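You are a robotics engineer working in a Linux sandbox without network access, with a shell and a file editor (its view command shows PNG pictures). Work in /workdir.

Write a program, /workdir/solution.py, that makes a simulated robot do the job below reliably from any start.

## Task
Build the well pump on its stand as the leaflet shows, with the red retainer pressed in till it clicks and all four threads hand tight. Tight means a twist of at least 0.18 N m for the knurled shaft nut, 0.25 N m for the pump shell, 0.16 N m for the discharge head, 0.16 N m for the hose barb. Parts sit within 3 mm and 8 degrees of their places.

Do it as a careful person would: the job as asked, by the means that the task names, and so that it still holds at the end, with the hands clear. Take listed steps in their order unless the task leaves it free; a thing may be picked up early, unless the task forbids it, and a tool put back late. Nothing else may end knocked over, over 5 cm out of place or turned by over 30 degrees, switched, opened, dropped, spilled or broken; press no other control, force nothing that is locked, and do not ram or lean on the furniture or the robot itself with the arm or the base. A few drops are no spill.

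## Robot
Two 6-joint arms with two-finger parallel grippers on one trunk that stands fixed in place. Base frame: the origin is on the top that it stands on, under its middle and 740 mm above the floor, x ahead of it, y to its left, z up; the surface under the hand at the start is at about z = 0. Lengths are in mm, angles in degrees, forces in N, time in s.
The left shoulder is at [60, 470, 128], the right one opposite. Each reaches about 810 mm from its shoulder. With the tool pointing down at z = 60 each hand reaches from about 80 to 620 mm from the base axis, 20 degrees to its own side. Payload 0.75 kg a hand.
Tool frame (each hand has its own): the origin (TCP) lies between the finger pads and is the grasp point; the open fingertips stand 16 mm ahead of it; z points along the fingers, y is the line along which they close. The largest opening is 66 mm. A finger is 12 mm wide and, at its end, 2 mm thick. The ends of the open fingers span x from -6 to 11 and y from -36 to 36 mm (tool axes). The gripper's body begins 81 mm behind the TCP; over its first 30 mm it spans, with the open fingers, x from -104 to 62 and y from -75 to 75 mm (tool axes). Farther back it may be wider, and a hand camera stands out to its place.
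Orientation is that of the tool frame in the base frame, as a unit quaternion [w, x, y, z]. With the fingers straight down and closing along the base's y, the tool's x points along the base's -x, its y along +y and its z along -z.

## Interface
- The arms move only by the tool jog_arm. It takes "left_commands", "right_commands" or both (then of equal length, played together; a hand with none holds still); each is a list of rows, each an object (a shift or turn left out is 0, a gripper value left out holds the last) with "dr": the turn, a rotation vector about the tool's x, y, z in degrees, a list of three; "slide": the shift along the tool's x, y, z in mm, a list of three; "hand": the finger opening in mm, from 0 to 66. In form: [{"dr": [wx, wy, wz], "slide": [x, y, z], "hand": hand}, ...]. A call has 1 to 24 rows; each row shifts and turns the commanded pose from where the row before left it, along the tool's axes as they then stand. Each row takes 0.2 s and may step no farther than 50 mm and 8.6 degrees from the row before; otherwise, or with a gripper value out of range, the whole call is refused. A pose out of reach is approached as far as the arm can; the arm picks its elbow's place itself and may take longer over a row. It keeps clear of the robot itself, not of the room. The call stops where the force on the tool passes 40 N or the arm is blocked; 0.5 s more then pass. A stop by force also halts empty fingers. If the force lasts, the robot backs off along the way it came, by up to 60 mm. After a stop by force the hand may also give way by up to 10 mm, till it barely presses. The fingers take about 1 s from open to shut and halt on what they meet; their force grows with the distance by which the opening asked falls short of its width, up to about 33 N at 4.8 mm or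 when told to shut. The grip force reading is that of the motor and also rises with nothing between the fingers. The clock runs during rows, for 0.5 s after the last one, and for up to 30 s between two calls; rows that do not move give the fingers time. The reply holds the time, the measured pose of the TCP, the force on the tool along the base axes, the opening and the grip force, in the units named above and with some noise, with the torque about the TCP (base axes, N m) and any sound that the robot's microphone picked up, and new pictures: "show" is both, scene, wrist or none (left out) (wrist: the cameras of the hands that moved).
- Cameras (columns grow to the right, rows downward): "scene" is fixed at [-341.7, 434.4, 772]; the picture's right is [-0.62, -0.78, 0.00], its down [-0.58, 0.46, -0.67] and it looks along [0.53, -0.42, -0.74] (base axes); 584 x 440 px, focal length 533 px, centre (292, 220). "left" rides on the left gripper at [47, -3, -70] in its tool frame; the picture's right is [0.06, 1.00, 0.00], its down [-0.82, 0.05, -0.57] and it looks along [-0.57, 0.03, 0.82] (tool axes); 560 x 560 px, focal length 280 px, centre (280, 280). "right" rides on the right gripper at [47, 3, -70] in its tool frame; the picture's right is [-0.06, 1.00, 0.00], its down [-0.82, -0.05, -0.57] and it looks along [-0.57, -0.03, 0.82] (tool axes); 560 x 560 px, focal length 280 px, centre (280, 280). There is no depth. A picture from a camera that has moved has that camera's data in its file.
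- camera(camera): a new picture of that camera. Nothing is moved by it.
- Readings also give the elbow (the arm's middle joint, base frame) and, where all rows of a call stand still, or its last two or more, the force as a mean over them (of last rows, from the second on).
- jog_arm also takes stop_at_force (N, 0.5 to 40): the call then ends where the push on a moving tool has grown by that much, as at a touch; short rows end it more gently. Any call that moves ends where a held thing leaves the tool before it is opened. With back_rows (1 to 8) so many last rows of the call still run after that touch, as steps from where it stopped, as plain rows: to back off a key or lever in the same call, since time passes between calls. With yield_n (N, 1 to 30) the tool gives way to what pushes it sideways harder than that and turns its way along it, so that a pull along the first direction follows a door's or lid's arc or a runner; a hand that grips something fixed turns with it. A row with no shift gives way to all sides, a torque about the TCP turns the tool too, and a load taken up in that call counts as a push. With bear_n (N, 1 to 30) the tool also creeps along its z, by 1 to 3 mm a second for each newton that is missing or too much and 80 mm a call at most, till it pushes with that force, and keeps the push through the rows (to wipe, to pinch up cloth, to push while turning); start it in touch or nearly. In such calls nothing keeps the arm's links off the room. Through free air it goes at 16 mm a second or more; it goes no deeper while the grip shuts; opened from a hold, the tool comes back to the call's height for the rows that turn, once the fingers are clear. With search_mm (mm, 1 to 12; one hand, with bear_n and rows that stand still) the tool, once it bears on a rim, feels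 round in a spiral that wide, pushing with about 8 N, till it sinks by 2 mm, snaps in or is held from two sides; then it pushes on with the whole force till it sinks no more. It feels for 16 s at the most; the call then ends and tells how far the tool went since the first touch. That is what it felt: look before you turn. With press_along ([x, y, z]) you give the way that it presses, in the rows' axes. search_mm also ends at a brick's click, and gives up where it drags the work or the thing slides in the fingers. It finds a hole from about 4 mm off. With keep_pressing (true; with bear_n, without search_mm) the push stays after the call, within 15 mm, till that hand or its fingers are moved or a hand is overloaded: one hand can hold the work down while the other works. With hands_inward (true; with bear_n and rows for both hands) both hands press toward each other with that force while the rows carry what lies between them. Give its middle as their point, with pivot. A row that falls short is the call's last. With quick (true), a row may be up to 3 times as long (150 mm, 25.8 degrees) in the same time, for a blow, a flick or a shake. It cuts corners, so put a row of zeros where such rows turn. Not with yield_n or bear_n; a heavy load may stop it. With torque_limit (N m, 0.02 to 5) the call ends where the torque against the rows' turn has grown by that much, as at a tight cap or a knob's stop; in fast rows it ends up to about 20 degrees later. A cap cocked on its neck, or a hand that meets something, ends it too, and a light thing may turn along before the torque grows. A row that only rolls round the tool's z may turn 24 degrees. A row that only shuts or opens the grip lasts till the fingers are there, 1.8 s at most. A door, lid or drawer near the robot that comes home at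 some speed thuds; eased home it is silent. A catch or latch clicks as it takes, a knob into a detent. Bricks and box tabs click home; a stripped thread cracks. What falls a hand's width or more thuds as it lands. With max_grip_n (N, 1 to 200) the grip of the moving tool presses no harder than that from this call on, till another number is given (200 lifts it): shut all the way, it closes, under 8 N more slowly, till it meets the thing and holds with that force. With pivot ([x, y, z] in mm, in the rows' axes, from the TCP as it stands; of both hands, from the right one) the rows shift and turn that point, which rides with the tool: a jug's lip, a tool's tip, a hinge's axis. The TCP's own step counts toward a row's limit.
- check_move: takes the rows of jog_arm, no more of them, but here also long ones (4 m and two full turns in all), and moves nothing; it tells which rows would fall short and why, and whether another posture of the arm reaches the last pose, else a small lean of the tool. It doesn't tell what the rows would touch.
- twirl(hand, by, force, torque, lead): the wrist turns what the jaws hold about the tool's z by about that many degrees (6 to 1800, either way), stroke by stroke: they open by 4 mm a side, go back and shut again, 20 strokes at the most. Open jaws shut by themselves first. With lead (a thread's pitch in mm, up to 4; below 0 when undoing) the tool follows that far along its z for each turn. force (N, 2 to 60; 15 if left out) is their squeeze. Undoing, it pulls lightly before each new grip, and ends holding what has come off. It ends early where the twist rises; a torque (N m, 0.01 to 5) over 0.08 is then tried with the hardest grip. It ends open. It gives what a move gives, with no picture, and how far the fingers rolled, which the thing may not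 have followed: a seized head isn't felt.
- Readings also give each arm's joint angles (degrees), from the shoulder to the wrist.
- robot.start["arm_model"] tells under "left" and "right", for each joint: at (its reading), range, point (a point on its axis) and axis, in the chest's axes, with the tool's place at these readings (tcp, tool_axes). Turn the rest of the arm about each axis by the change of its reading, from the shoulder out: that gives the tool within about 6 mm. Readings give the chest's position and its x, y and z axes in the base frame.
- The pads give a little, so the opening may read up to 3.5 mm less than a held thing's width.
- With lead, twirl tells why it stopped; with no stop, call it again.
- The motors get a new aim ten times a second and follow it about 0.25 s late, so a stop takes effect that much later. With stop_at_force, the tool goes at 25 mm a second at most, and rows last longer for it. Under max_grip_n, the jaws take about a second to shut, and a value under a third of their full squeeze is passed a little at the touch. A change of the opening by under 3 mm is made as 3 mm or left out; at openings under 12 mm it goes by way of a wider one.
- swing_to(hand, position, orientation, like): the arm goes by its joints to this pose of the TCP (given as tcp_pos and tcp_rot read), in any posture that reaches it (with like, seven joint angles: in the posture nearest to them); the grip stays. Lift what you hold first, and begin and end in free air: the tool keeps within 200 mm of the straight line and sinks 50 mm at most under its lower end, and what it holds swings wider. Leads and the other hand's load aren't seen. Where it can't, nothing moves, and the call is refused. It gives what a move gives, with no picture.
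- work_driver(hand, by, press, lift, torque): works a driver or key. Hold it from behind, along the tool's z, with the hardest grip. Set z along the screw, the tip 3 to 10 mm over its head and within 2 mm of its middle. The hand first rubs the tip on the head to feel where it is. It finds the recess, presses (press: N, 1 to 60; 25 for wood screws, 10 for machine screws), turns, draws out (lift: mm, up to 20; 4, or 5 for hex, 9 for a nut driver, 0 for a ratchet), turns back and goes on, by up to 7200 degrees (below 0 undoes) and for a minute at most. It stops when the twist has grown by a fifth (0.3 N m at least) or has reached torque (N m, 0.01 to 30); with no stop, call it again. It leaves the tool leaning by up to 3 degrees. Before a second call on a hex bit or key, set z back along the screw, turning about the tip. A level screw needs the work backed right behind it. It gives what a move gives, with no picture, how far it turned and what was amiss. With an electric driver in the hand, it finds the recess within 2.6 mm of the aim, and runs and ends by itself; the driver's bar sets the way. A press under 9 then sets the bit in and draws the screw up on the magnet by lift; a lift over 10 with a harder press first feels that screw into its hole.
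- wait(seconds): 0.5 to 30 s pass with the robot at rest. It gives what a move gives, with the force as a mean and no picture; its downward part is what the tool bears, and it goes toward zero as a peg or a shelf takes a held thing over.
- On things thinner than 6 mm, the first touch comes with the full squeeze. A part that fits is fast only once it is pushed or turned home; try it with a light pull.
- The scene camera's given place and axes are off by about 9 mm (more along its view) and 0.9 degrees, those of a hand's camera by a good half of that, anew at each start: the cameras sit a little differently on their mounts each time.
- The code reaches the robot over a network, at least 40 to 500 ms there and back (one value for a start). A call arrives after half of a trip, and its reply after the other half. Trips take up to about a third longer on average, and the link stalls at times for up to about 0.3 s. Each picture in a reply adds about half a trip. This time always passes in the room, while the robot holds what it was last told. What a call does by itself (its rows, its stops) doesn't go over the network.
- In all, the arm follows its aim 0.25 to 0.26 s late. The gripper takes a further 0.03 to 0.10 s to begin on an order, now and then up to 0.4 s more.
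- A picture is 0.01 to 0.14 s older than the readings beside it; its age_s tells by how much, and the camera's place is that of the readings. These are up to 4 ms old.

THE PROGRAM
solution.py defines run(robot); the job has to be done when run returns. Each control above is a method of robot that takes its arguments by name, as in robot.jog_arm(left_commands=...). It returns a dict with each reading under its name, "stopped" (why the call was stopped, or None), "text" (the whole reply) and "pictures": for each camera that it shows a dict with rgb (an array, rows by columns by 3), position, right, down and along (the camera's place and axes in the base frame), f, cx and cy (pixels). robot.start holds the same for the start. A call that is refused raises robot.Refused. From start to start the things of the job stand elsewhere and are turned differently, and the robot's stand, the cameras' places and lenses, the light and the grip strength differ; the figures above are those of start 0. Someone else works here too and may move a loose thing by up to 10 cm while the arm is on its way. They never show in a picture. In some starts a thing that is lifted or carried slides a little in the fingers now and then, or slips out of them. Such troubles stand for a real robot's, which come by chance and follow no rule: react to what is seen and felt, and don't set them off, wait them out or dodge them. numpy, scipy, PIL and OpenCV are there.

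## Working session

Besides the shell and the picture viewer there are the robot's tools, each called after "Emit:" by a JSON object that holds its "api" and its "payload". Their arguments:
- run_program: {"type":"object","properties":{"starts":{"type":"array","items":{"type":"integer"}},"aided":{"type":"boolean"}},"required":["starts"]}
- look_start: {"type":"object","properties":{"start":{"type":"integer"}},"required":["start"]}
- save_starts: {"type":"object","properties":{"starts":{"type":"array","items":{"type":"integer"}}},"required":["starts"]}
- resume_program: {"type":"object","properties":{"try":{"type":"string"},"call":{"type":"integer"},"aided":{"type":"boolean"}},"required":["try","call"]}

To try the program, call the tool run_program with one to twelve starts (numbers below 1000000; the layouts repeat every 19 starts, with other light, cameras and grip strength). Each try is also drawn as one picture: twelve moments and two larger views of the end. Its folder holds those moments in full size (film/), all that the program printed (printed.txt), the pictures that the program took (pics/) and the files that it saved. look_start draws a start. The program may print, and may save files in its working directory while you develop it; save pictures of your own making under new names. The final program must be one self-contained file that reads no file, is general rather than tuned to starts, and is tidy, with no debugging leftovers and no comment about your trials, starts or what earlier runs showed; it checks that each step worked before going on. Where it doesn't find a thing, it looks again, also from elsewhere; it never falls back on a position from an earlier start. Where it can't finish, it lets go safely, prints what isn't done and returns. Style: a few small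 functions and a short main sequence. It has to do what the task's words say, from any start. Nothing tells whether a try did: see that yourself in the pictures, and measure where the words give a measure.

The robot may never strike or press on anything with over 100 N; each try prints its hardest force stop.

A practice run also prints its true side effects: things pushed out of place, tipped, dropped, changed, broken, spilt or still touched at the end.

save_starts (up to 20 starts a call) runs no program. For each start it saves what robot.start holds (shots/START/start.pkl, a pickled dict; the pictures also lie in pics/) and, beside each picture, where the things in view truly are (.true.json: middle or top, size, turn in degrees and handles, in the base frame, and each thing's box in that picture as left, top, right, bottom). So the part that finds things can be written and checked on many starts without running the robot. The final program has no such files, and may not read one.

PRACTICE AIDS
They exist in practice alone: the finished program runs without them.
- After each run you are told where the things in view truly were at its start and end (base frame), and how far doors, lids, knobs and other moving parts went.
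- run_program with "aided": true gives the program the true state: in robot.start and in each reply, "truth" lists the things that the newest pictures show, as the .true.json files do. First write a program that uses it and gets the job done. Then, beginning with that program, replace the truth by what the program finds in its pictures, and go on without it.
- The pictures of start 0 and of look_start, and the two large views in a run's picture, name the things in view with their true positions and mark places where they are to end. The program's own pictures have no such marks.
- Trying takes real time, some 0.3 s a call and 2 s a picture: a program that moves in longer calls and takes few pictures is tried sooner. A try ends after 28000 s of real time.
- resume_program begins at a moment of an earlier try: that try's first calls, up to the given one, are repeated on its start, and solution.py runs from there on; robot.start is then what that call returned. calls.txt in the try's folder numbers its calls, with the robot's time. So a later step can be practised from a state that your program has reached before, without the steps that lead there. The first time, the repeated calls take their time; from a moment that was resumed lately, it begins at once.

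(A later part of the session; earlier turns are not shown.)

```bash
cd /workdir
cat > base0.py <<'EOF'
import numpy as np, time, pickle
from scipy.spatial.transform import Rotation as Rot
np.set_printoptions(precision=1, suppress=True, linewidth=200)
DOWN = np.diag([-1.0, 1.0, -1.0])
def rot(v): return Rot.from_rotvec(np.radians(np.asarray(v, float))).as_matrix()
def rvec(R): return np.degrees(Rot.from_matrix(R).as_rotvec())
def quat2R(q): return Rot.from_quat([q[1], q[2], q[3], q[0]]).as_matrix()
def tool(yaw=0, pitch=0): return rot([0, 0, yaw]) @ rot([0, -pitch, 0]) @ DOWN
class Arm:
    def __init__(s, robot, side):
        s.robot, s.side = robot, side
        s.take(robot.start); s.cp, s.cR = s.p.copy(), s.R.copy()
    def take(s, r):
        s.r = r
        s.p = np.array(r[s.side + '_tcp_pos']); s.R = quat2R(r[s.side + '_tcp_rot'])
        s.f = np.array(r[s.side + '_contact_force']); s.w = r[s.side + '_width']
        s.q = np.array(r[s.side + '_joint angles'])
    def rows(s, p, R, step=40, astep=8, hand=None):
        p = np.asarray(p, float); dv = rvec(s.cR.T @ R); dp = p - s.cp
        n = int(max(1, np.ceil(np.linalg.norm(dp) / step), np.ceil(np.linalg.norm(dv) / astep)))
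        out = []
        for i in range(n):
            row = {'slide': [float(v) for v in s.cR.T @ dp / n], 'dr': [float(v) for v in dv / n]}
            if hand is not None: row['hand'] = hand
            s.cp = s.cp + dp / n; s.cR = s.cR @ rot(dv / n)
            out.append(row)
        return out
    def jog(s, rows, **k):
        r = s.robot.jog_arm(**{s.side + '_commands': rows}, **k); s.take(r); return r
    def go(s, p, R, step=40, hand=None, **k):
        rows = s.rows(p, R, step, hand=hand)
        while len(rows) > 24:
            s.jog(rows[:24]); rows = rows[24:]
        r = s.jog(rows, **k)
        print(s.side, 't', r['time'], 'cmd', s.cp, 'err', s.p - s.cp, 'rot err', rvec(s.R @ s.cR.T), 'f', s.f, 'q', s.q, r['stopped'])
        return r
EOF
cat base0.py > solution.py; cat >> solution.py <<'EOF'
def run(robot):
    print([m for m in dir(robot) if not m.startswith('_')])
    a = Arm(robot, 'right'); b = Arm(robot, 'left')
    for i in range(3): r = a.go(a.cp, a.cR)
    print(r['text']); print(r.keys())
    a.go([300, -50, 300], tool(0))
    a.go([200, -50, 320], tool(0), show='wrist')
    for y in (-150, -50, 50):
        a.go([270, y, 260], tool(0, 25), show='wrist')
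        a.go([290, y, 200], tool(0, 40), show='wrist')
        a.go([290, y, 260], tool(0, 40), show='wrist')
    a.go([200, -230, 260], tool(0), show='wrist')
    a.go([100, -230, 260], tool(60), show='wrist')
    b.go([200, 200, 200], tool(0), show='wrist')
    b.go([200, 215, 60], tool(0), show='wrist')
    b.go([100, 215, 120], tool(0), show='wrist')
    r = b.go([100, 215, 50], tool(0), show='both')
    print(r['text'])
EOF
```

```text
(no output)
```

Emit:
{"api": "run_program", "payload": {"starts": [0], "aided": true}}

```text
start 0: the program ran to its end; ended at 24 s after 20 calls; force stops 0; side effects: none; picture: runs/002_start0/film.png
truly, at the start (base frame, mm): pump stand middle [195.0, -36.0, 93.0], turned -82.0 degrees; impeller middle [95.0, 284.0, 18.0], turned 66.0 degrees; diffuser middle [243.0, 352.0, 17.0], turned 162.0 degrees; impeller middle [97.0, 215.0, 18.0], turned -90.0 degrees; diffuser middle [247.0, 215.0, 19.0], turned -90.0 degrees; impeller middle [114.0, 119.0, 18.0], turned 12.0 degrees; diffuser middle [247.0, 133.0, 19.0], turned -90.0 degrees; impeller middle [29.0, 321.0, 18.0], turned -173.0 degrees; diffuser middle [173.0, 297.0, 19.0], turned -90.0 degrees; impeller middle [23.0, 215.0, 18.0], turned -90.0 degrees; diffuser middle [173.0, 215.0, 19.0], turned -90.0 degrees; inlet screen middle [61.0, -181.0, 21.0], turned -61.0 degrees; bearing sleeve middle [173.0, 160.0, 14.0], turned 19.0 degrees; valve poppet middle [129.0, -181.0, 29.0], turned -89.0 degrees; knurled shaft nut middle [-12.0, 127.0, 14.0], turned 169.0 degrees; pump shell middle [220.0, -269.0, 86.0], turned -89.0 degrees
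truly, at the end (base frame, mm): pump stand middle [195.0, -36.0, 93.0], turned -82.0 degrees; impeller middle [95.0, 284.0, 18.0], turned 66.0 degrees; diffuser middle [243.0, 352.0, 17.0], turned 162.0 degrees; impeller middle [97.0, 215.0, 18.0], turned -90.0 degrees; diffuser middle [247.0, 215.0, 19.0], turned -90.0 degrees; impeller middle [114.0, 119.0, 18.0], turned 12.0 degrees; diffuser middle [247.0, 133.0, 19.0], turned -90.0 degrees; impeller middle [29.0, 321.0, 18.0], turned -173.0 degrees; diffuser middle [173.0, 297.0, 19.0], turned -90.0 degrees; impeller middle [23.0, 215.0, 18.0], turned -90.0 degrees; diffuser middle [173.0, 215.0, 19.0], turned -90.0 degrees; inlet screen middle [61.0, -181.0, 21.0], turned -61.0 degrees; bearing sleeve middle [173.0, 160.0, 14.0], turned 19.0 degrees; valve poppet middle [129.0, -181.0, 29.0], turned -89.0 degrees; knurled shaft nut middle [-12.0, 127.0, 14.0], turned 169.0 degrees; pump shell middle [220.0, -269.0, 86.0], turned -89.0 degrees
-0.3 -0.7 -0.2] f [-1.1 -4.  -2.2] q [ 72.6  15.2   0.   69.  -24.5  88.2  71.9] None
right t 10.1 cmd [290. -50. 200.] err [  5.1  -2.6 -10.6] rot err [-0.5  0.7  0.1] f [0.9 3.8 0.1] q [ 75.4  15.7   0.   85.2 -40.   72.9  85.3] None
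right t 11.1 cmd [290. -50. 260.] err [  6.   -4.2 -18.4] rot err [-1.3  0.  -0.4] f [-0.1 -0.7 -1.6] q [ 75.6  14.8   0.   76.8 -39.5  80.9  79.3] None
right t 12.4 cmd [270.  50. 260.] err [  8.6 -13.7  -7.1] rot err [-0.4 -1.8 -0.1] f [-0.7 -3.  -0.3] q [ 75.8  46.3   0.   16.2 -27.6 108.8  64.7] None
right t 13.7 cmd [290.  50. 200.] err [  8.2 -11.6 -16.3] rot err [-1.1 -0.9  0.2] f [1.8 6.7 0.4] q [ 78.1  35.4   0.   55.2 -40.3  82.5  80.5] None
right t 14.7 cmd [290.  50. 260.] err [  6.6 -14.1  -8.3] rot err [-0.1 -1.6 -0.3] f [-2.2 -7.2 -1.5] q [ 78.4  36.    0.   41.5 -40.7  92.1  73.1] None
right t 16.8 cmd [ 200. -230.  260.] err [  9.5 -12.1  -7.9] rot err [ 0.5 -2.1 -0.1] f [0.6 2.3 2. ] q [ 57.9 -17.3   0.  103.6  -1.5  92.1  57.9] None
right t 19.0 cmd [ 100. -230.  260.] err [  7.8 -11.4 -10.3] rot err [ 0.2 -2.  -0.5] f [0.6 1.6 1.8] q [ 79.9 -24.    0.  109.6  -1.9  93.8  20.2] None
left t 20.6 cmd [200. 200. 200.] err [ 1.7 -1.4  4.1] rot err [-0.1 -0.6 -0.3] f [ 0.  -0.8  1.4] q [ 62.7 -10.    0.  105.7  -0.4  83.9  62.4] None
left t 22.0 cmd [200. 215.  60.] err [ 0.9 -3.5  4. ] rot err [-0.2 -0.7 -0.1] f [-0.1 -1.1  0.8] q [ 61.8  -3.    0.  126.8  -0.6  55.7  62. ] None
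left t 23.2 cmd [100. 215. 120.] err [ 2.4  3.6 -6. ] rot err [ 1.3 -0.5 -0.2] f [ 0.3 -0.4 -2.1] q [ 81.  -14.3   0.  127.8  -0.7  67.5  81. ] None
left t 24.2 cmd [100. 215.  50.] err [ 2.8 -0.5  3.4] rot err [-0.1 -0.8 -0.3] f [-0.4  0.1  0.3] q [ 81.   -7.7   0.  134.7  -0.9  52.9  81.2] None
time: 24.2
left_tcp_pos: [102.8, 214.5, 53.4]
left_tcp_rot: [0.007, 0.003, 1.0, -0.001]
left_contact_force: [-0.4, 0.1, 0.3]
left_ft_torque: [0.03, 0.03, 0.01]
left_width: 66.1
left_grip_force: 0.1
left_joint angles: [81.0, -7.7, 0.0, 134.7, -0.9, 52.9, 81.2]
left_elbow: [63.0, 452.1, 433.0]
right_tcp_pos: [107.6, -241.9, 249.2]
right_tcp_rot: [0.016, -0.498, 0.867, -0.008]
right_contact_force: [1.2, 1.8, 0.6]
right_ft_torque: [0.03, 0.02, -0.02]
right_width: 66.1
right_grip_force: 0.1
right_joint angles: [79.9, -24.1, 0.0, 109.8, -2.0, 93.9, 20.1]
right_elbow: [48.0, -537.1, 426.2]
left joints allow a turn about the tool's z of: [250.0, -90.0]
chest position: [-0.1, -0.3, 128.0]
chest axes: [[1.0, 0.0, 0.0], [0.0, 1.0, 0.0], [0.0, 0.0, 1.0]]
```

```bash
cd /workdir; ls runs/002_start0 runs/002_start0/pics; head -c 3500 runs/002_start0/printed.txt; cat runs/002_start0/calls.txt | head -30; cat > mont.py <<'EOF'
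import sys
from PIL import Image
def mont(files,out,cols=3,scale=1.0,rot=False,crop=None):
    ims=[Image.open(f).convert('RGB') for f in files]
    if crop: ims=[i.crop(crop) for i in ims]
    if rot: ims=[i.rotate(180) for i in ims]
    ims=[i.resize((int(i.width*scale),int(i.height*scale)),Image.LANCZOS) for i in ims]
    w=max(i.width for i in ims);h=max(i.height for i in ims)
    W=Image.new('RGB',(w*cols,h*((len(ims)+cols-1)//cols)))
    for j,im in enumerate(ims): W.paste(im,(w*(j%cols),h*(j//cols)))
    W.save(out)
if __name__=='__main__':
    import argparse
    p=argparse.ArgumentParser();p.add_argument('files',nargs='+');p.add_argument('-o',default='tmp/m.png');p.add_argument('-c',type=int,default=3);p.add_argument('-s',type=float,default=1);p.add_argument('-r',action='store_true');p.add_argument('-x',type=int,nargs=4)
    a=p.parse_args();mont(a.files,a.o,a.c,a.s,a.r,a.x)
EOF
python3 mont.py -r $(ls runs/002_start0/pics/*right.png | grep -v 000_ | head -12 | tail -11| head -9)
```

```text
runs/002_start0:
calls.txt
film
film.png
pics
printed.txt
solution.py

runs/002_start0/pics:
000_left.json
000_left.png
000_right.json
000_right.png
000_scene.json
000_scene.png
005_right.json
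005_right.png
006_right.json
006_right.png
008_right.json
008_right.png
009_right.json
009_right.png
010_right.json
010_right.png
011_right.json
011_right.png
012_right.json
012_right.png
014_right.json
014_right.png
015_right.json
015_right.png
016_right.json
016_right.png
017_right.json
017_right.png
019_right.json
019_right.png
020_left.json
020_left.png
021_left.json
021_left.png
023_left.json
023_left.png
024_left.json
024_left.png
024_scene.json
024_scene.png
['Refused', 'start']
right t 0.8 cmd [348.3 -48.3 225. ] err [0.1 0.1 0. ] rot err [0. 0. 0.] f [ 0.5  1.  -0.2] q [ 55.6  38.3   0.   32.7   0.  110.5  55.1] None
right t 1.5 cmd [348.3 -48.3 225. ] err [0.1 0.  0. ] rot err [0. 0. 0.] f [0.6 0.5 1. ] q [ 55.6  38.3   0.   32.7   0.  110.5  55.1] None
right t 2.3 cmd [348.3 -48.3 225. ] err [0.1 0.  0. ] rot err [0. 0. 0.] f [-0.4  0.3 -0.3] q [ 55.6  38.2   0.   32.7   0.  110.5  55.1] None
time: 2.3
left_tcp_pos: [297.1, 295.4, 292.6]
left_tcp_rot: [-0.007, 0.001, 1.0, 0.005]
left_contact_force: [-0.4, 0.0, -1.2]
left_mean force: [-0.16, 0.21, 0.32]
left_ft_torque: [0.01, 0.01, 0.04]
left_width: 66.1
left_grip_force: 0.1
left_joint angles: [36.4, -10.5, 0.0, 89.3, 0.0, 102.3, 36.2]
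left_elbow: [62.8, 468.1, 434.1]
right_tcp_pos: [348.4, -48.3, 225.0]
right_tcp_rot: [-0.007, -0.004, 1.0, -0.01]
right_contact_force: [-0.4, 0.3, -0.3]
right_mean force: [0.29, 0.62, 0.28]
right_ft_torque: [0.01, 0.0, 0.03]
right_width: 66.1
right_grip_force: 0.0
right_joint angles: [55.6, 38.2, 0.0, 32.7, 0.0, 110.5, 55.1]
right_elbow: [191.0, -277.9, 326.9]
right joints allow a turn about the tool's z of: [120.0, -230.0]
chest position: [-0.1, -0.3, 128.0]
chest axes: [[1.0, 0.0, 0.0], [0.0, 1.0, 0.0], [0.0, 0.0, 1.0]]
dict_keys(['stopped', 'text', 'time', 'left_tcp_pos', 'left_tcp_rot', 'left_contact_force', 'left_mean force', 'left_ft_torque', 'left_width', 'left_grip_force', 'left_joint angles', 'left_elbow', 'right_tcp_pos', 'right_tcp_rot', 'right_contact_force', 'right_mean force', 'right_ft_torque', 'right_width', 'right_grip_force', 'right_joint angles', 'right_elbow', "right joints allow a turn about the tool's z of", 'chest position', 'chest axes', 'truth', 'pictures'])
right t 3.4 cmd [300. -50. 300.] err [ 3.8 -3.5 -7.6] rot err [-0.1  0.   0.3] f [-1.1 -3.7 -2.2] q [ 59.7  38.6   0.   17.7   0.  123.8  59.3] None
right t 4.6 cmd [200. -50. 320.] err [  5.1   0.5 -14.4] rot err [-0.3 -0.   0.6] f [2.6 6.3 3. ] q [ 71.   23.3   0.   42.    0.  115.1  70.3] None
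right t 6.0 cmd [ 270. -150.  260.] err [ 1.9  2.4 -8.9] rot err [-0.4  0.4  0.6] f [0.  3.2 0.7] q [ 68.2  -2.3   0.   91.8 -23.   81.7  69.1] None
right t 7.0 cmd [ 290. -150.  200.] err [ 2.8 -1.8 -2.7] rot err [ 0.8  0.4 -0.2] f [1.3 2.1 1.2] q [ 71.5  -2.9   0.  108.2 -41.1  66.   86.3] None
right t 8.0 cmd [ 290. -150.  260.] err [  4.1  -3.5 -16.3] rot err [-0.8  0.1 -0.2] f [-0.5 -0.1 -1.3] q [ 71.6  -4.1   0.  100.7 -39.5  73.8  79.5] None
right t 9.1 cmd [270. -50. 260.] err [ 6.  -6.4 -8.4] rot err [-0.3 -0.7 -0.2] f [-1.1 -4.  -2.2] q [ 72.6  15.2   0.   69.  -24.5  88.2  71.9] None
right t 10.1 cmd [290. -50. 200.] err [  5.1  -2.6 -10.6] rot err [-0.5  0.7  0.1] f [0.9 3.8 0.1] q [ 75.4  15.7   0.   85.2 -40.   72.9  85.3] None
right t 11.1 cmd [290. -50. 260.] err [  6.   -4.2 -18.4] rot err [-1.3  0.  -0.4] f [-0.1 -0.7 -1.6] q [ 75.6  14.8   0.   76.8 -39.5  80.9  79.3] None
right t 12.4 cmd [270.  50. 260.] err [  8.6 -13.7  -7.1] rot err [-0.4 -1.8 -0.1] f [-0.7 -3.  -0.3] q [ 75.8  46.3   0.   16.2 -27.6 108.8  64.7] None
right t 13.7 cmd [290.  50. 200.] err [  8.2 -11.6 -16.3] rot err [-1.1 -0.9  0.2] f [1.8 6.7 0.4] q [ 78.1  35.4   0.   55.2 -40.3  82.5  80.5] None
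right t 14.7 cmd [290.  50. 260.] err [  6.6 -14.1  -8.3] rot err [-0.1 -1.6 -0.3] f [-2.2 -7.2 -1.5] q [ 78.4  36.    0.   41.5 -40.7  92.1  73.1] None
right t 16.8 cmd [ 200. -230.  260.] err [  9.5 -12.1  -7.9] rot err [ 0.5 -2.1 -0.1] f [0.6 2.3 21 0.8 s jog_arm
2 1.5 s jog_arm
3 2.3 s jog_arm
4 3.4 s jog_arm
5 4.6 s jog_arm
6 6.0 s jog_arm
7 7.0 s jog_arm
8 8.0 s jog_arm
9 9.1 s jog_arm
10 10.1 s jog_arm
11 11.1 s jog_arm
12 12.4 s jog_arm
13 13.7 s jog_arm
14 14.7 s jog_arm
15 16.8 s jog_arm
16 19.0 s jog_arm
17 20.6 s jog_arm
18 22.0 s jog_arm
19 23.2 s jog_arm
20 24.2 s jog_arm
```

View /workdir/tmp/m.png

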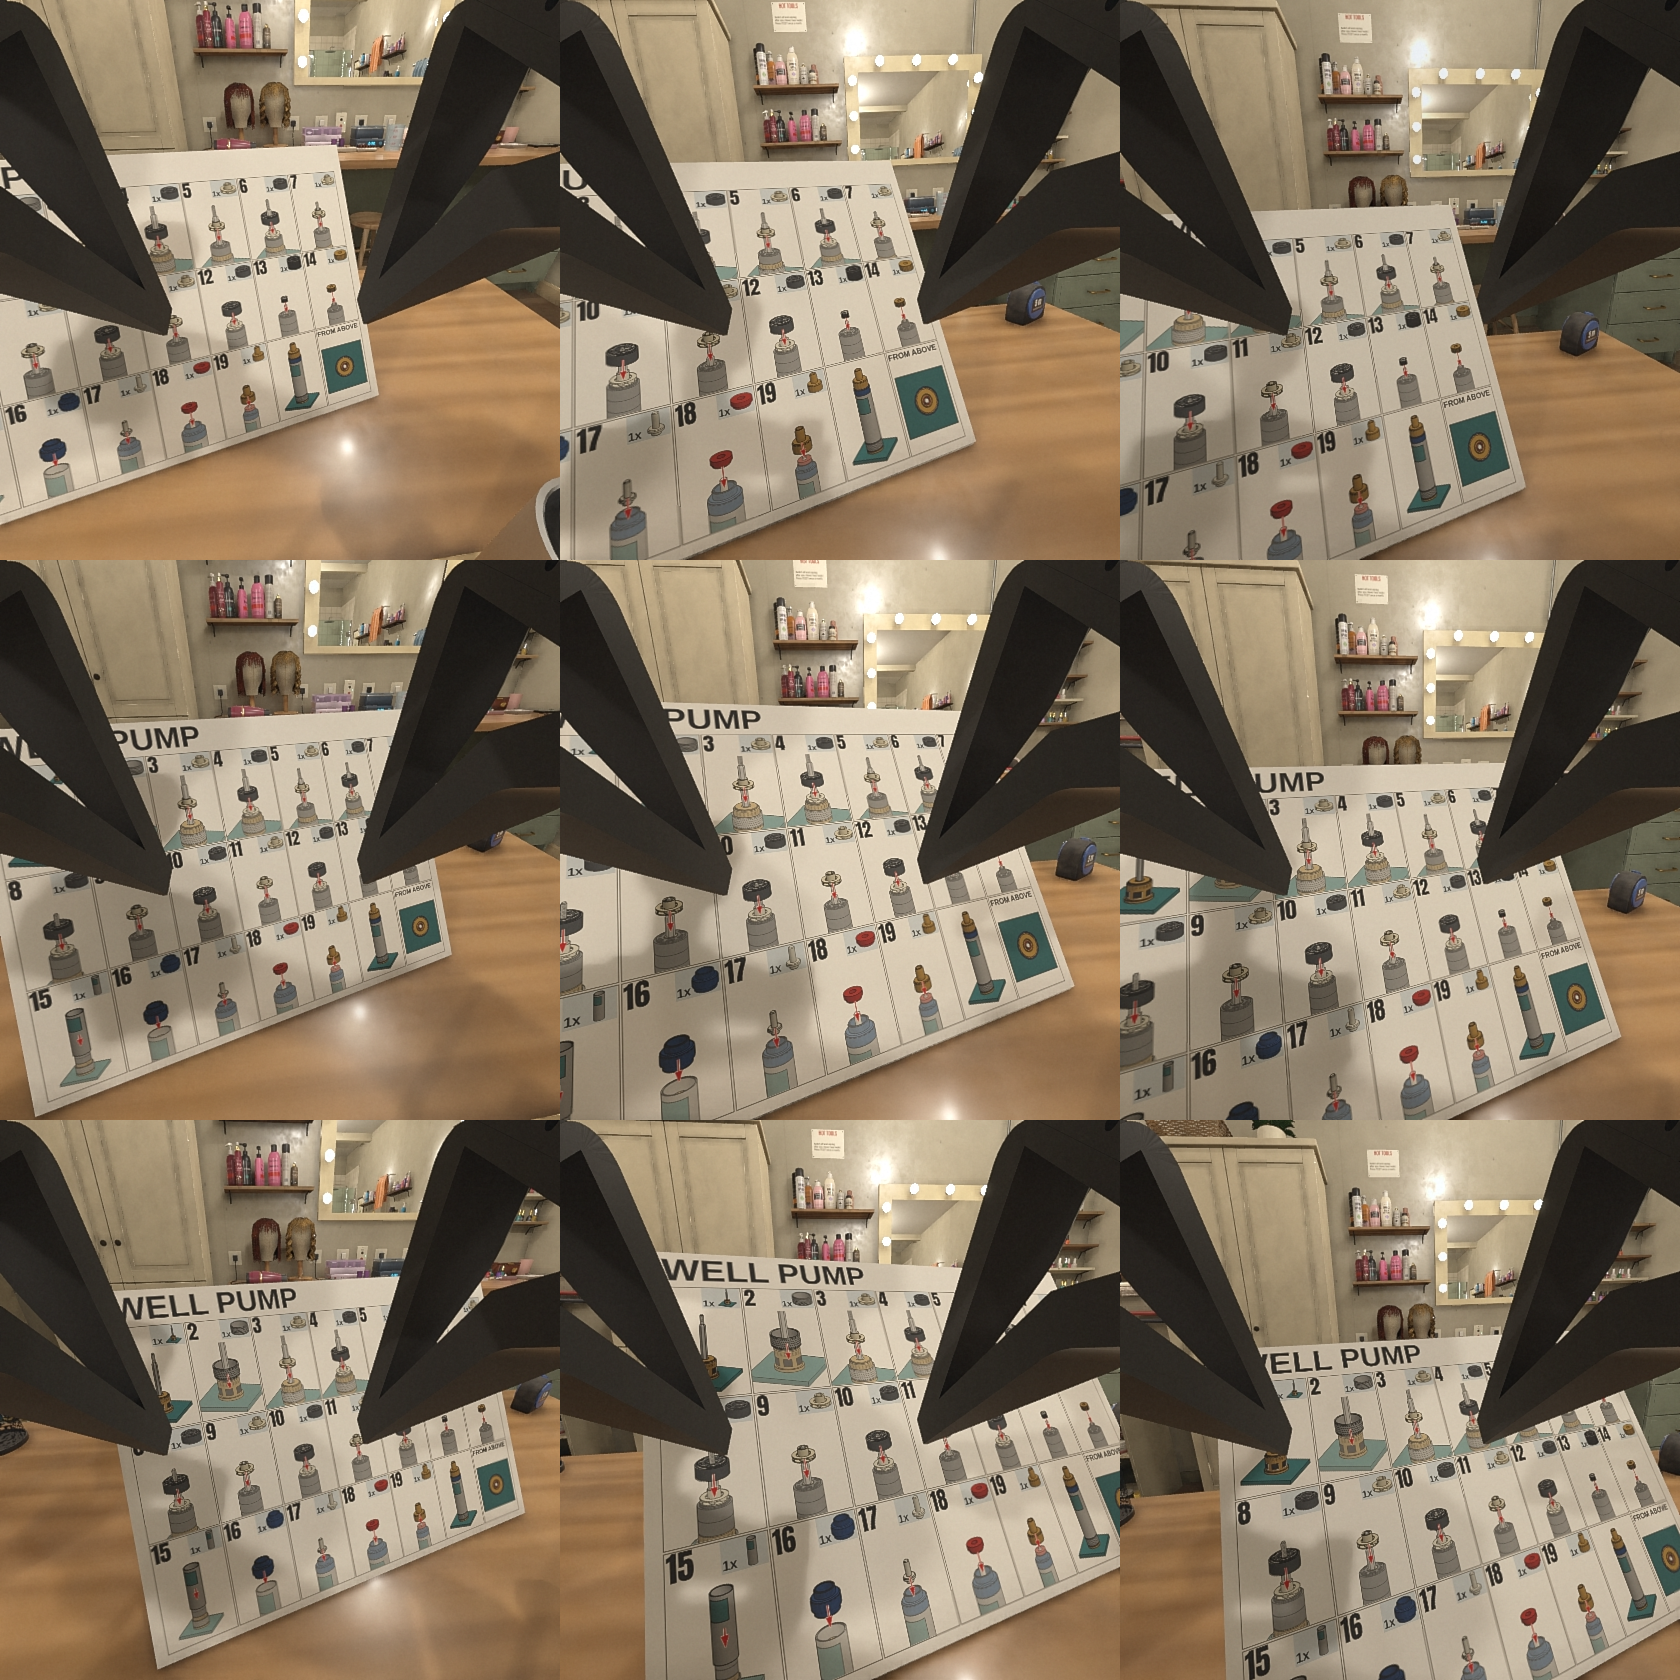

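```bash
cd /workdir; P=runs/002_start0/pics; python3 mont.py -r $P/005_right.png $P/017_right.png $P/019_right.png $P/021_left.png $P/023_left.png $P/024_left.png
```

```text
(no output)
```

View /workdir/tmp/m.png

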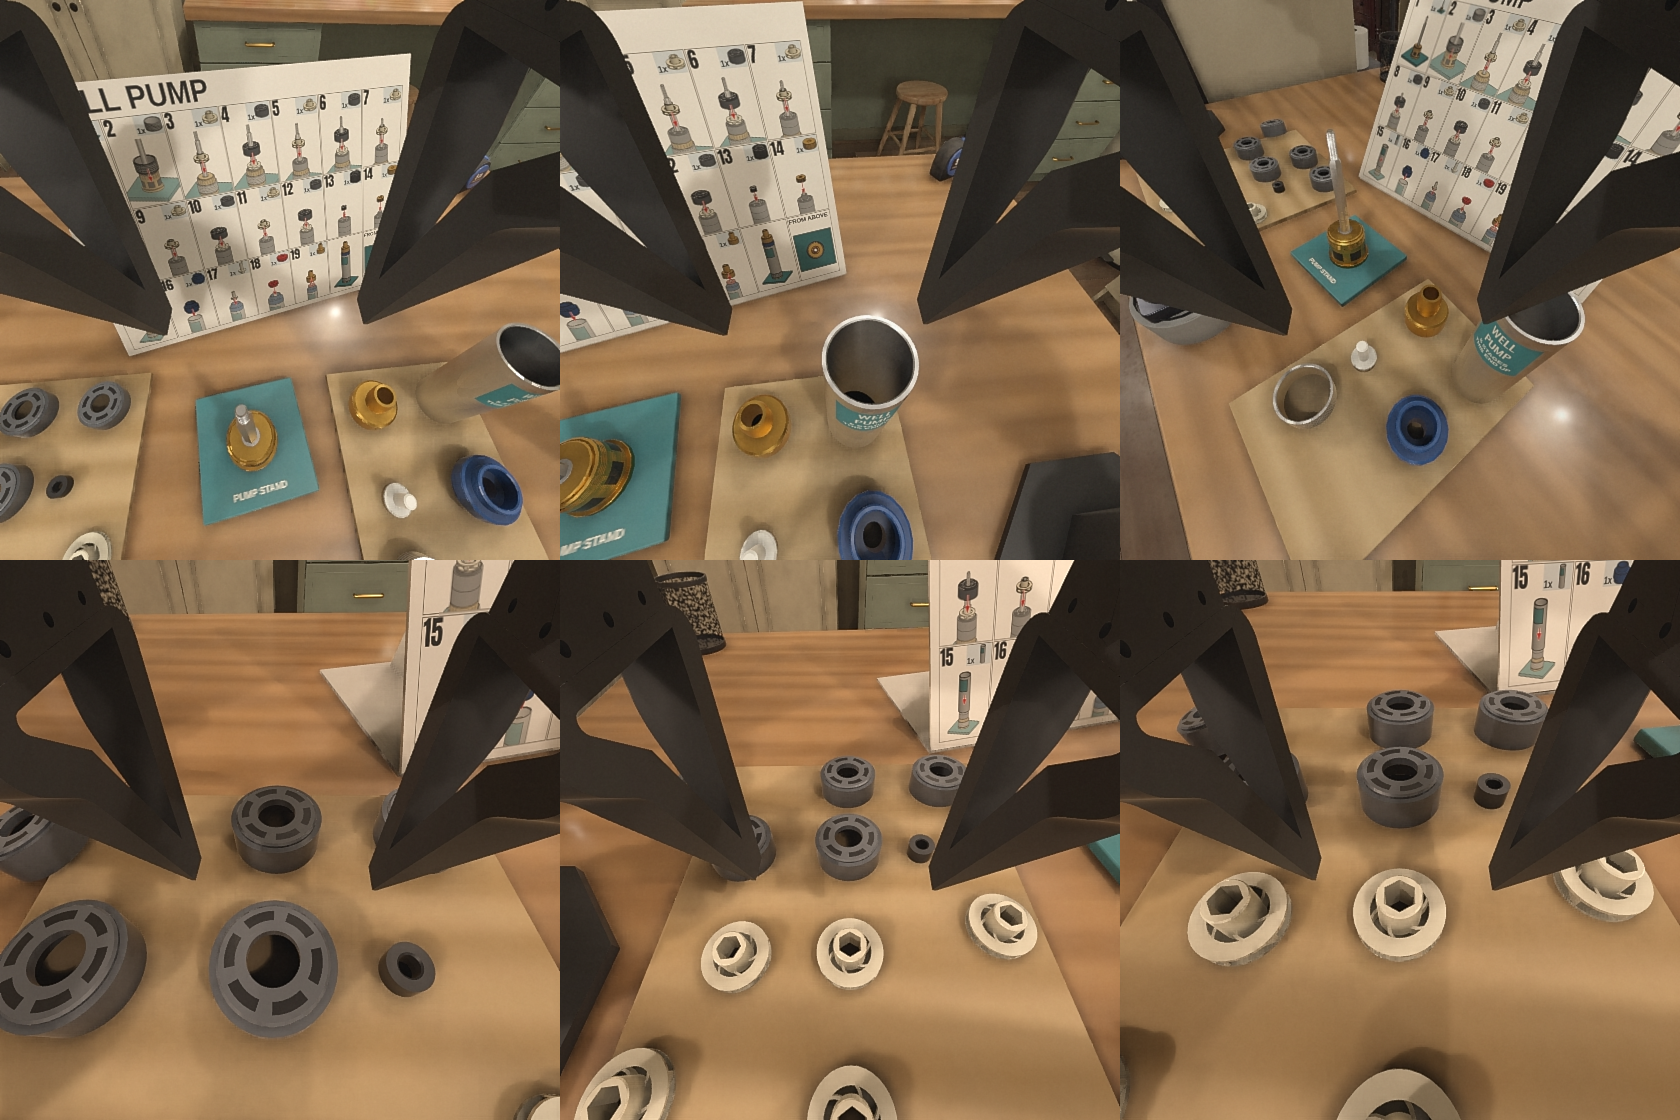

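```bash
cd /workdir; df -h . /tmp | cat; cat >> base0.py <<'EOF'
class Log:
    def __init__(s, robot):
        s._r = robot; s.start = robot.start; s.Refused = robot.Refused; s.calls = [('start', {}, robot.start)]
    def __getattr__(s, n):
        f = getattr(s._r, n)
        def g(**k):
            r = f(**k); s.calls.append((n, k, r)); return r
        return g
    def save(s): pickle.dump(s.calls, open('log.pkl', 'wb'))
EOF
cat base0.py > solution.py; cat >> solution.py <<'EOF'
def run(robot):
    robot = Log(robot)
    a = Arm(robot, 'right'); b = Arm(robot, 'left')
    a.go([300, -200, 300], tool(0))
    a.go([195, -236, 280], tool(60))
    b.go([195, 100, 280], tool(-60))
    c = np.array([195, -36, 260.])
    R = tool(-70)
    b.go(c, R)
    for k in range(4):
        b.go(c + [0, 150, 0], R); b.go(c, R)
    for ax in range(3):
        d = np.eye(3)[ax]
        for s in [1]*6 + [-1]*12 + [1]*6:
            b.go(b.cp + 1.5 * s * d, R)
    for k in range(3):
        b.go(b.cp, R); robot.wait(seconds=2)
    robot.save()
EOF
```

```text
Filesystem      Size  Used Avail Use% Mounted on
/dev/vda        252G  1.5G   80G   2% /
/dev/vda        252G  1.5G   80G   2% /
```

Emit:
{"api": "run_program", "payload": {"starts": [0]}}

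```text
start 0: the program ran to its end; ended at 84 s after 90 calls; force stops 0; side effects: none; picture: runs/003_start0/film.png
truly, at the start (base frame, mm): pump stand middle [195.0, -36.0, 93.0], turned -82.0 degrees; impeller middle [95.0, 284.0, 18.0], turned 66.0 degrees; diffuser middle [243.0, 352.0, 17.0], turned 162.0 degrees; impeller middle [97.0, 215.0, 18.0], turned -90.0 degrees; diffuser middle [247.0, 215.0, 19.0], turned -90.0 degrees; impeller middle [114.0, 119.0, 18.0], turned 12.0 degrees; diffuser middle [247.0, 133.0, 19.0], turned -90.0 degrees; impeller middle [29.0, 321.0, 18.0], turned -173.0 degrees; diffuser middle [173.0, 297.0, 19.0], turned -90.0 degrees; impeller middle [23.0, 215.0, 18.0], turned -90.0 degrees; diffuser middle [173.0, 215.0, 19.0], turned -90.0 degrees; inlet screen middle [61.0, -181.0, 21.0], turned -61.0 degrees; bearing sleeve middle [173.0, 160.0, 14.0], turned 19.0 degrees; valve poppet middle [129.0, -181.0, 29.0], turned -89.0 degrees; knurled shaft nut middle [-12.0, 127.0, 14.0], turned 169.0 degrees; pump shell middle [220.0, -269.0, 86.0], turned -89.0 degrees
truly, at the end (base frame, mm): pump stand middle [195.0, -36.0, 93.0], turned -82.0 degrees; impeller middle [95.0, 284.0, 18.0], turned 66.0 degrees; diffuser middle [243.0, 352.0, 17.0], turned 162.0 degrees; impeller middle [97.0, 215.0, 18.0], turned -90.0 degrees; diffuser middle [247.0, 215.0, 19.0], turned -90.0 degrees; impeller middle [114.0, 119.0, 18.0], turned 12.0 degrees; diffuser middle [247.0, 133.0, 19.0], turned -90.0 degrees; impeller middle [29.0, 321.0, 18.0], turned -173.0 degrees; diffuser middle [173.0, 297.0, 19.0], turned -90.0 degrees; impeller middle [23.0, 215.0, 18.0], turned -90.0 degrees; diffuser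 middle [173.0, 215.0, 19.0], turned -90.0 degrees; inlet screen middle [61.0, -181.0, 21.0], turned -61.0 degrees; bearing sleeve middle [173.0, 160.0, 14.0], turned 19.0 degrees; valve poppet middle [129.0, -181.0, 29.0], turned -89.0 degrees; knurled shaft nut middle [-12.0, 127.0, 14.0], turned 169.0 degrees; pump shell middle [220.0, -269.0, 86.0], turned -89.0 degrees
[ 2.2 -6.5  2.1] q [ 74.8  38.5   0.   27.3  -0.7 115.8   6. ] None
left t 65.2 cmd [195. -36. 260.] err [ -1.   22.7 -11.9] rot err [ 1.6 -0.3  1.4] f [ 1.6 -6.3  2.9] q [ 74.8  38.1   0.   28.3  -0.7 115.1   6. ] None
left t 65.9 cmd [195.  -36.  258.5] err [ -1.   22.3 -12.1] rot err [ 1.6 -0.3  1.4] f [ 1.2 -7.2  2.7] q [ 74.8  37.9   0.   29.   -0.7 114.6   6. ] None
left t 66.7 cmd [195. -36. 257.] err [ -0.9  22.5 -12. ] rot err [ 1.6 -0.3  1.4] f [ 1.6 -4.9  1.3] q [ 74.8  37.6   0.   29.8  -0.7 114.1   6. ] None
left t 67.4 cmd [195.  -36.  255.5] err [ -0.7  21.7 -11.8] rot err [ 1.6 -0.3  1.4] f [ 2.1 -7.4  2.8] q [ 74.8  37.6   0.   30.1  -0.7 113.9   6. ] None
left t 68.2 cmd [195. -36. 254.] err [ -0.8  22.4 -11.9] rot err [ 1.6 -0.3  1.4] f [ 2.3 -7.1  2.9] q [ 74.8  37.    0.   31.5  -0.7 113.    6. ] None
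left t 68.9 cmd [195.  -36.  252.5] err [ -0.7  21.9 -11.4] rot err [ 1.6 -0.3  1.4] f [ 3.  -7.2  3.1] q [ 74.8  36.9   0.   31.9  -0.7 112.7   6. ] None
left t 69.7 cmd [195. -36. 251.] err [ -0.9  22.4 -12.1] rot err [ 1.6 -0.3  1.4] f [ 1.3 -6.6  2.8] q [ 74.8  36.4   0.   33.3  -0.7 111.9   6. ] None
left t 70.4 cmd [195.  -36.  252.5] err [ -1.   23.4 -13.5] rot err [ 1.8 -0.3  1.4] f [ 0.1  0.6 -1. ] q [ 74.8  36.3   0.   33.4  -0.7 112.1   6. ] None
left t 71.2 cmd [195. -36. 254.] err [ -1.3  24.  -11.1] rot err [ 1.6 -0.3  1.4] f [-0.4  1.4 -1.6] q [ 74.8  36.3   0.   32.6  -0.7 112.6   6. ] None
left t 71.9 cmd [195.  -36.  255.5] err [ -1.2  24.1 -10.5] rot err [ 1.5 -0.3  1.4] f [-0.2 -1.7  0.5] q [ 74.8  36.3   0.   32.2  -0.7 112.9   6. ] None
left t 72.7 cmd [195. -36. 257.] err [-1.7 25.4 -6. ] rot err [ 1.1 -0.5  1.4] f [-1.9  4.1 -2.6] q [ 74.8  36.3   0.   31.   -0.7 113.7   6. ] None
left t 73.4 cmd [195.  -36.  258.5] err [-1.7 26.  -2.6] rot err [ 0.7 -0.5  1.6] f [-2.6  5.8 -2.8] q [ 74.8  36.4   0.   29.8  -0.7 114.4   6. ] None
left t 74.2 cmd [195. -36. 260.] err [-1.8 26.1 -2.4] rot err [ 0.6 -0.6  1.6] f [-1.5  5.6 -3.7] q [ 74.8  36.7   0.   28.8  -0.7 115.1   6. ] None
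left t 74.9 cmd [195. -36. 260.] err [-1.8 26.  -2.3] rot err [ 0.6 -0.6  1.6] f [-0.6  5.9 -3.6] q [ 74.8  36.7   0.   28.8  -0.7 115.1   6. ] None
left t 78.2 cmd [195. -36. 260.] err [-1.7 25.9 -2.3] rot err [ 0.6 -0.6  1.6] f [-1.4  4.6 -2.7] q [ 74.8  36.7   0.   28.7  -0.7 115.1   6. ] None
left t 81.6 cmd [195. -36. 260.] err [-1.7 25.7 -2.3] rot err [ 0.6 -0.6  1.6] f [-0.7  4.7 -2.3] q [ 74.8  36.8   0.   28.6  -0.7 115.1   6. ] None
```

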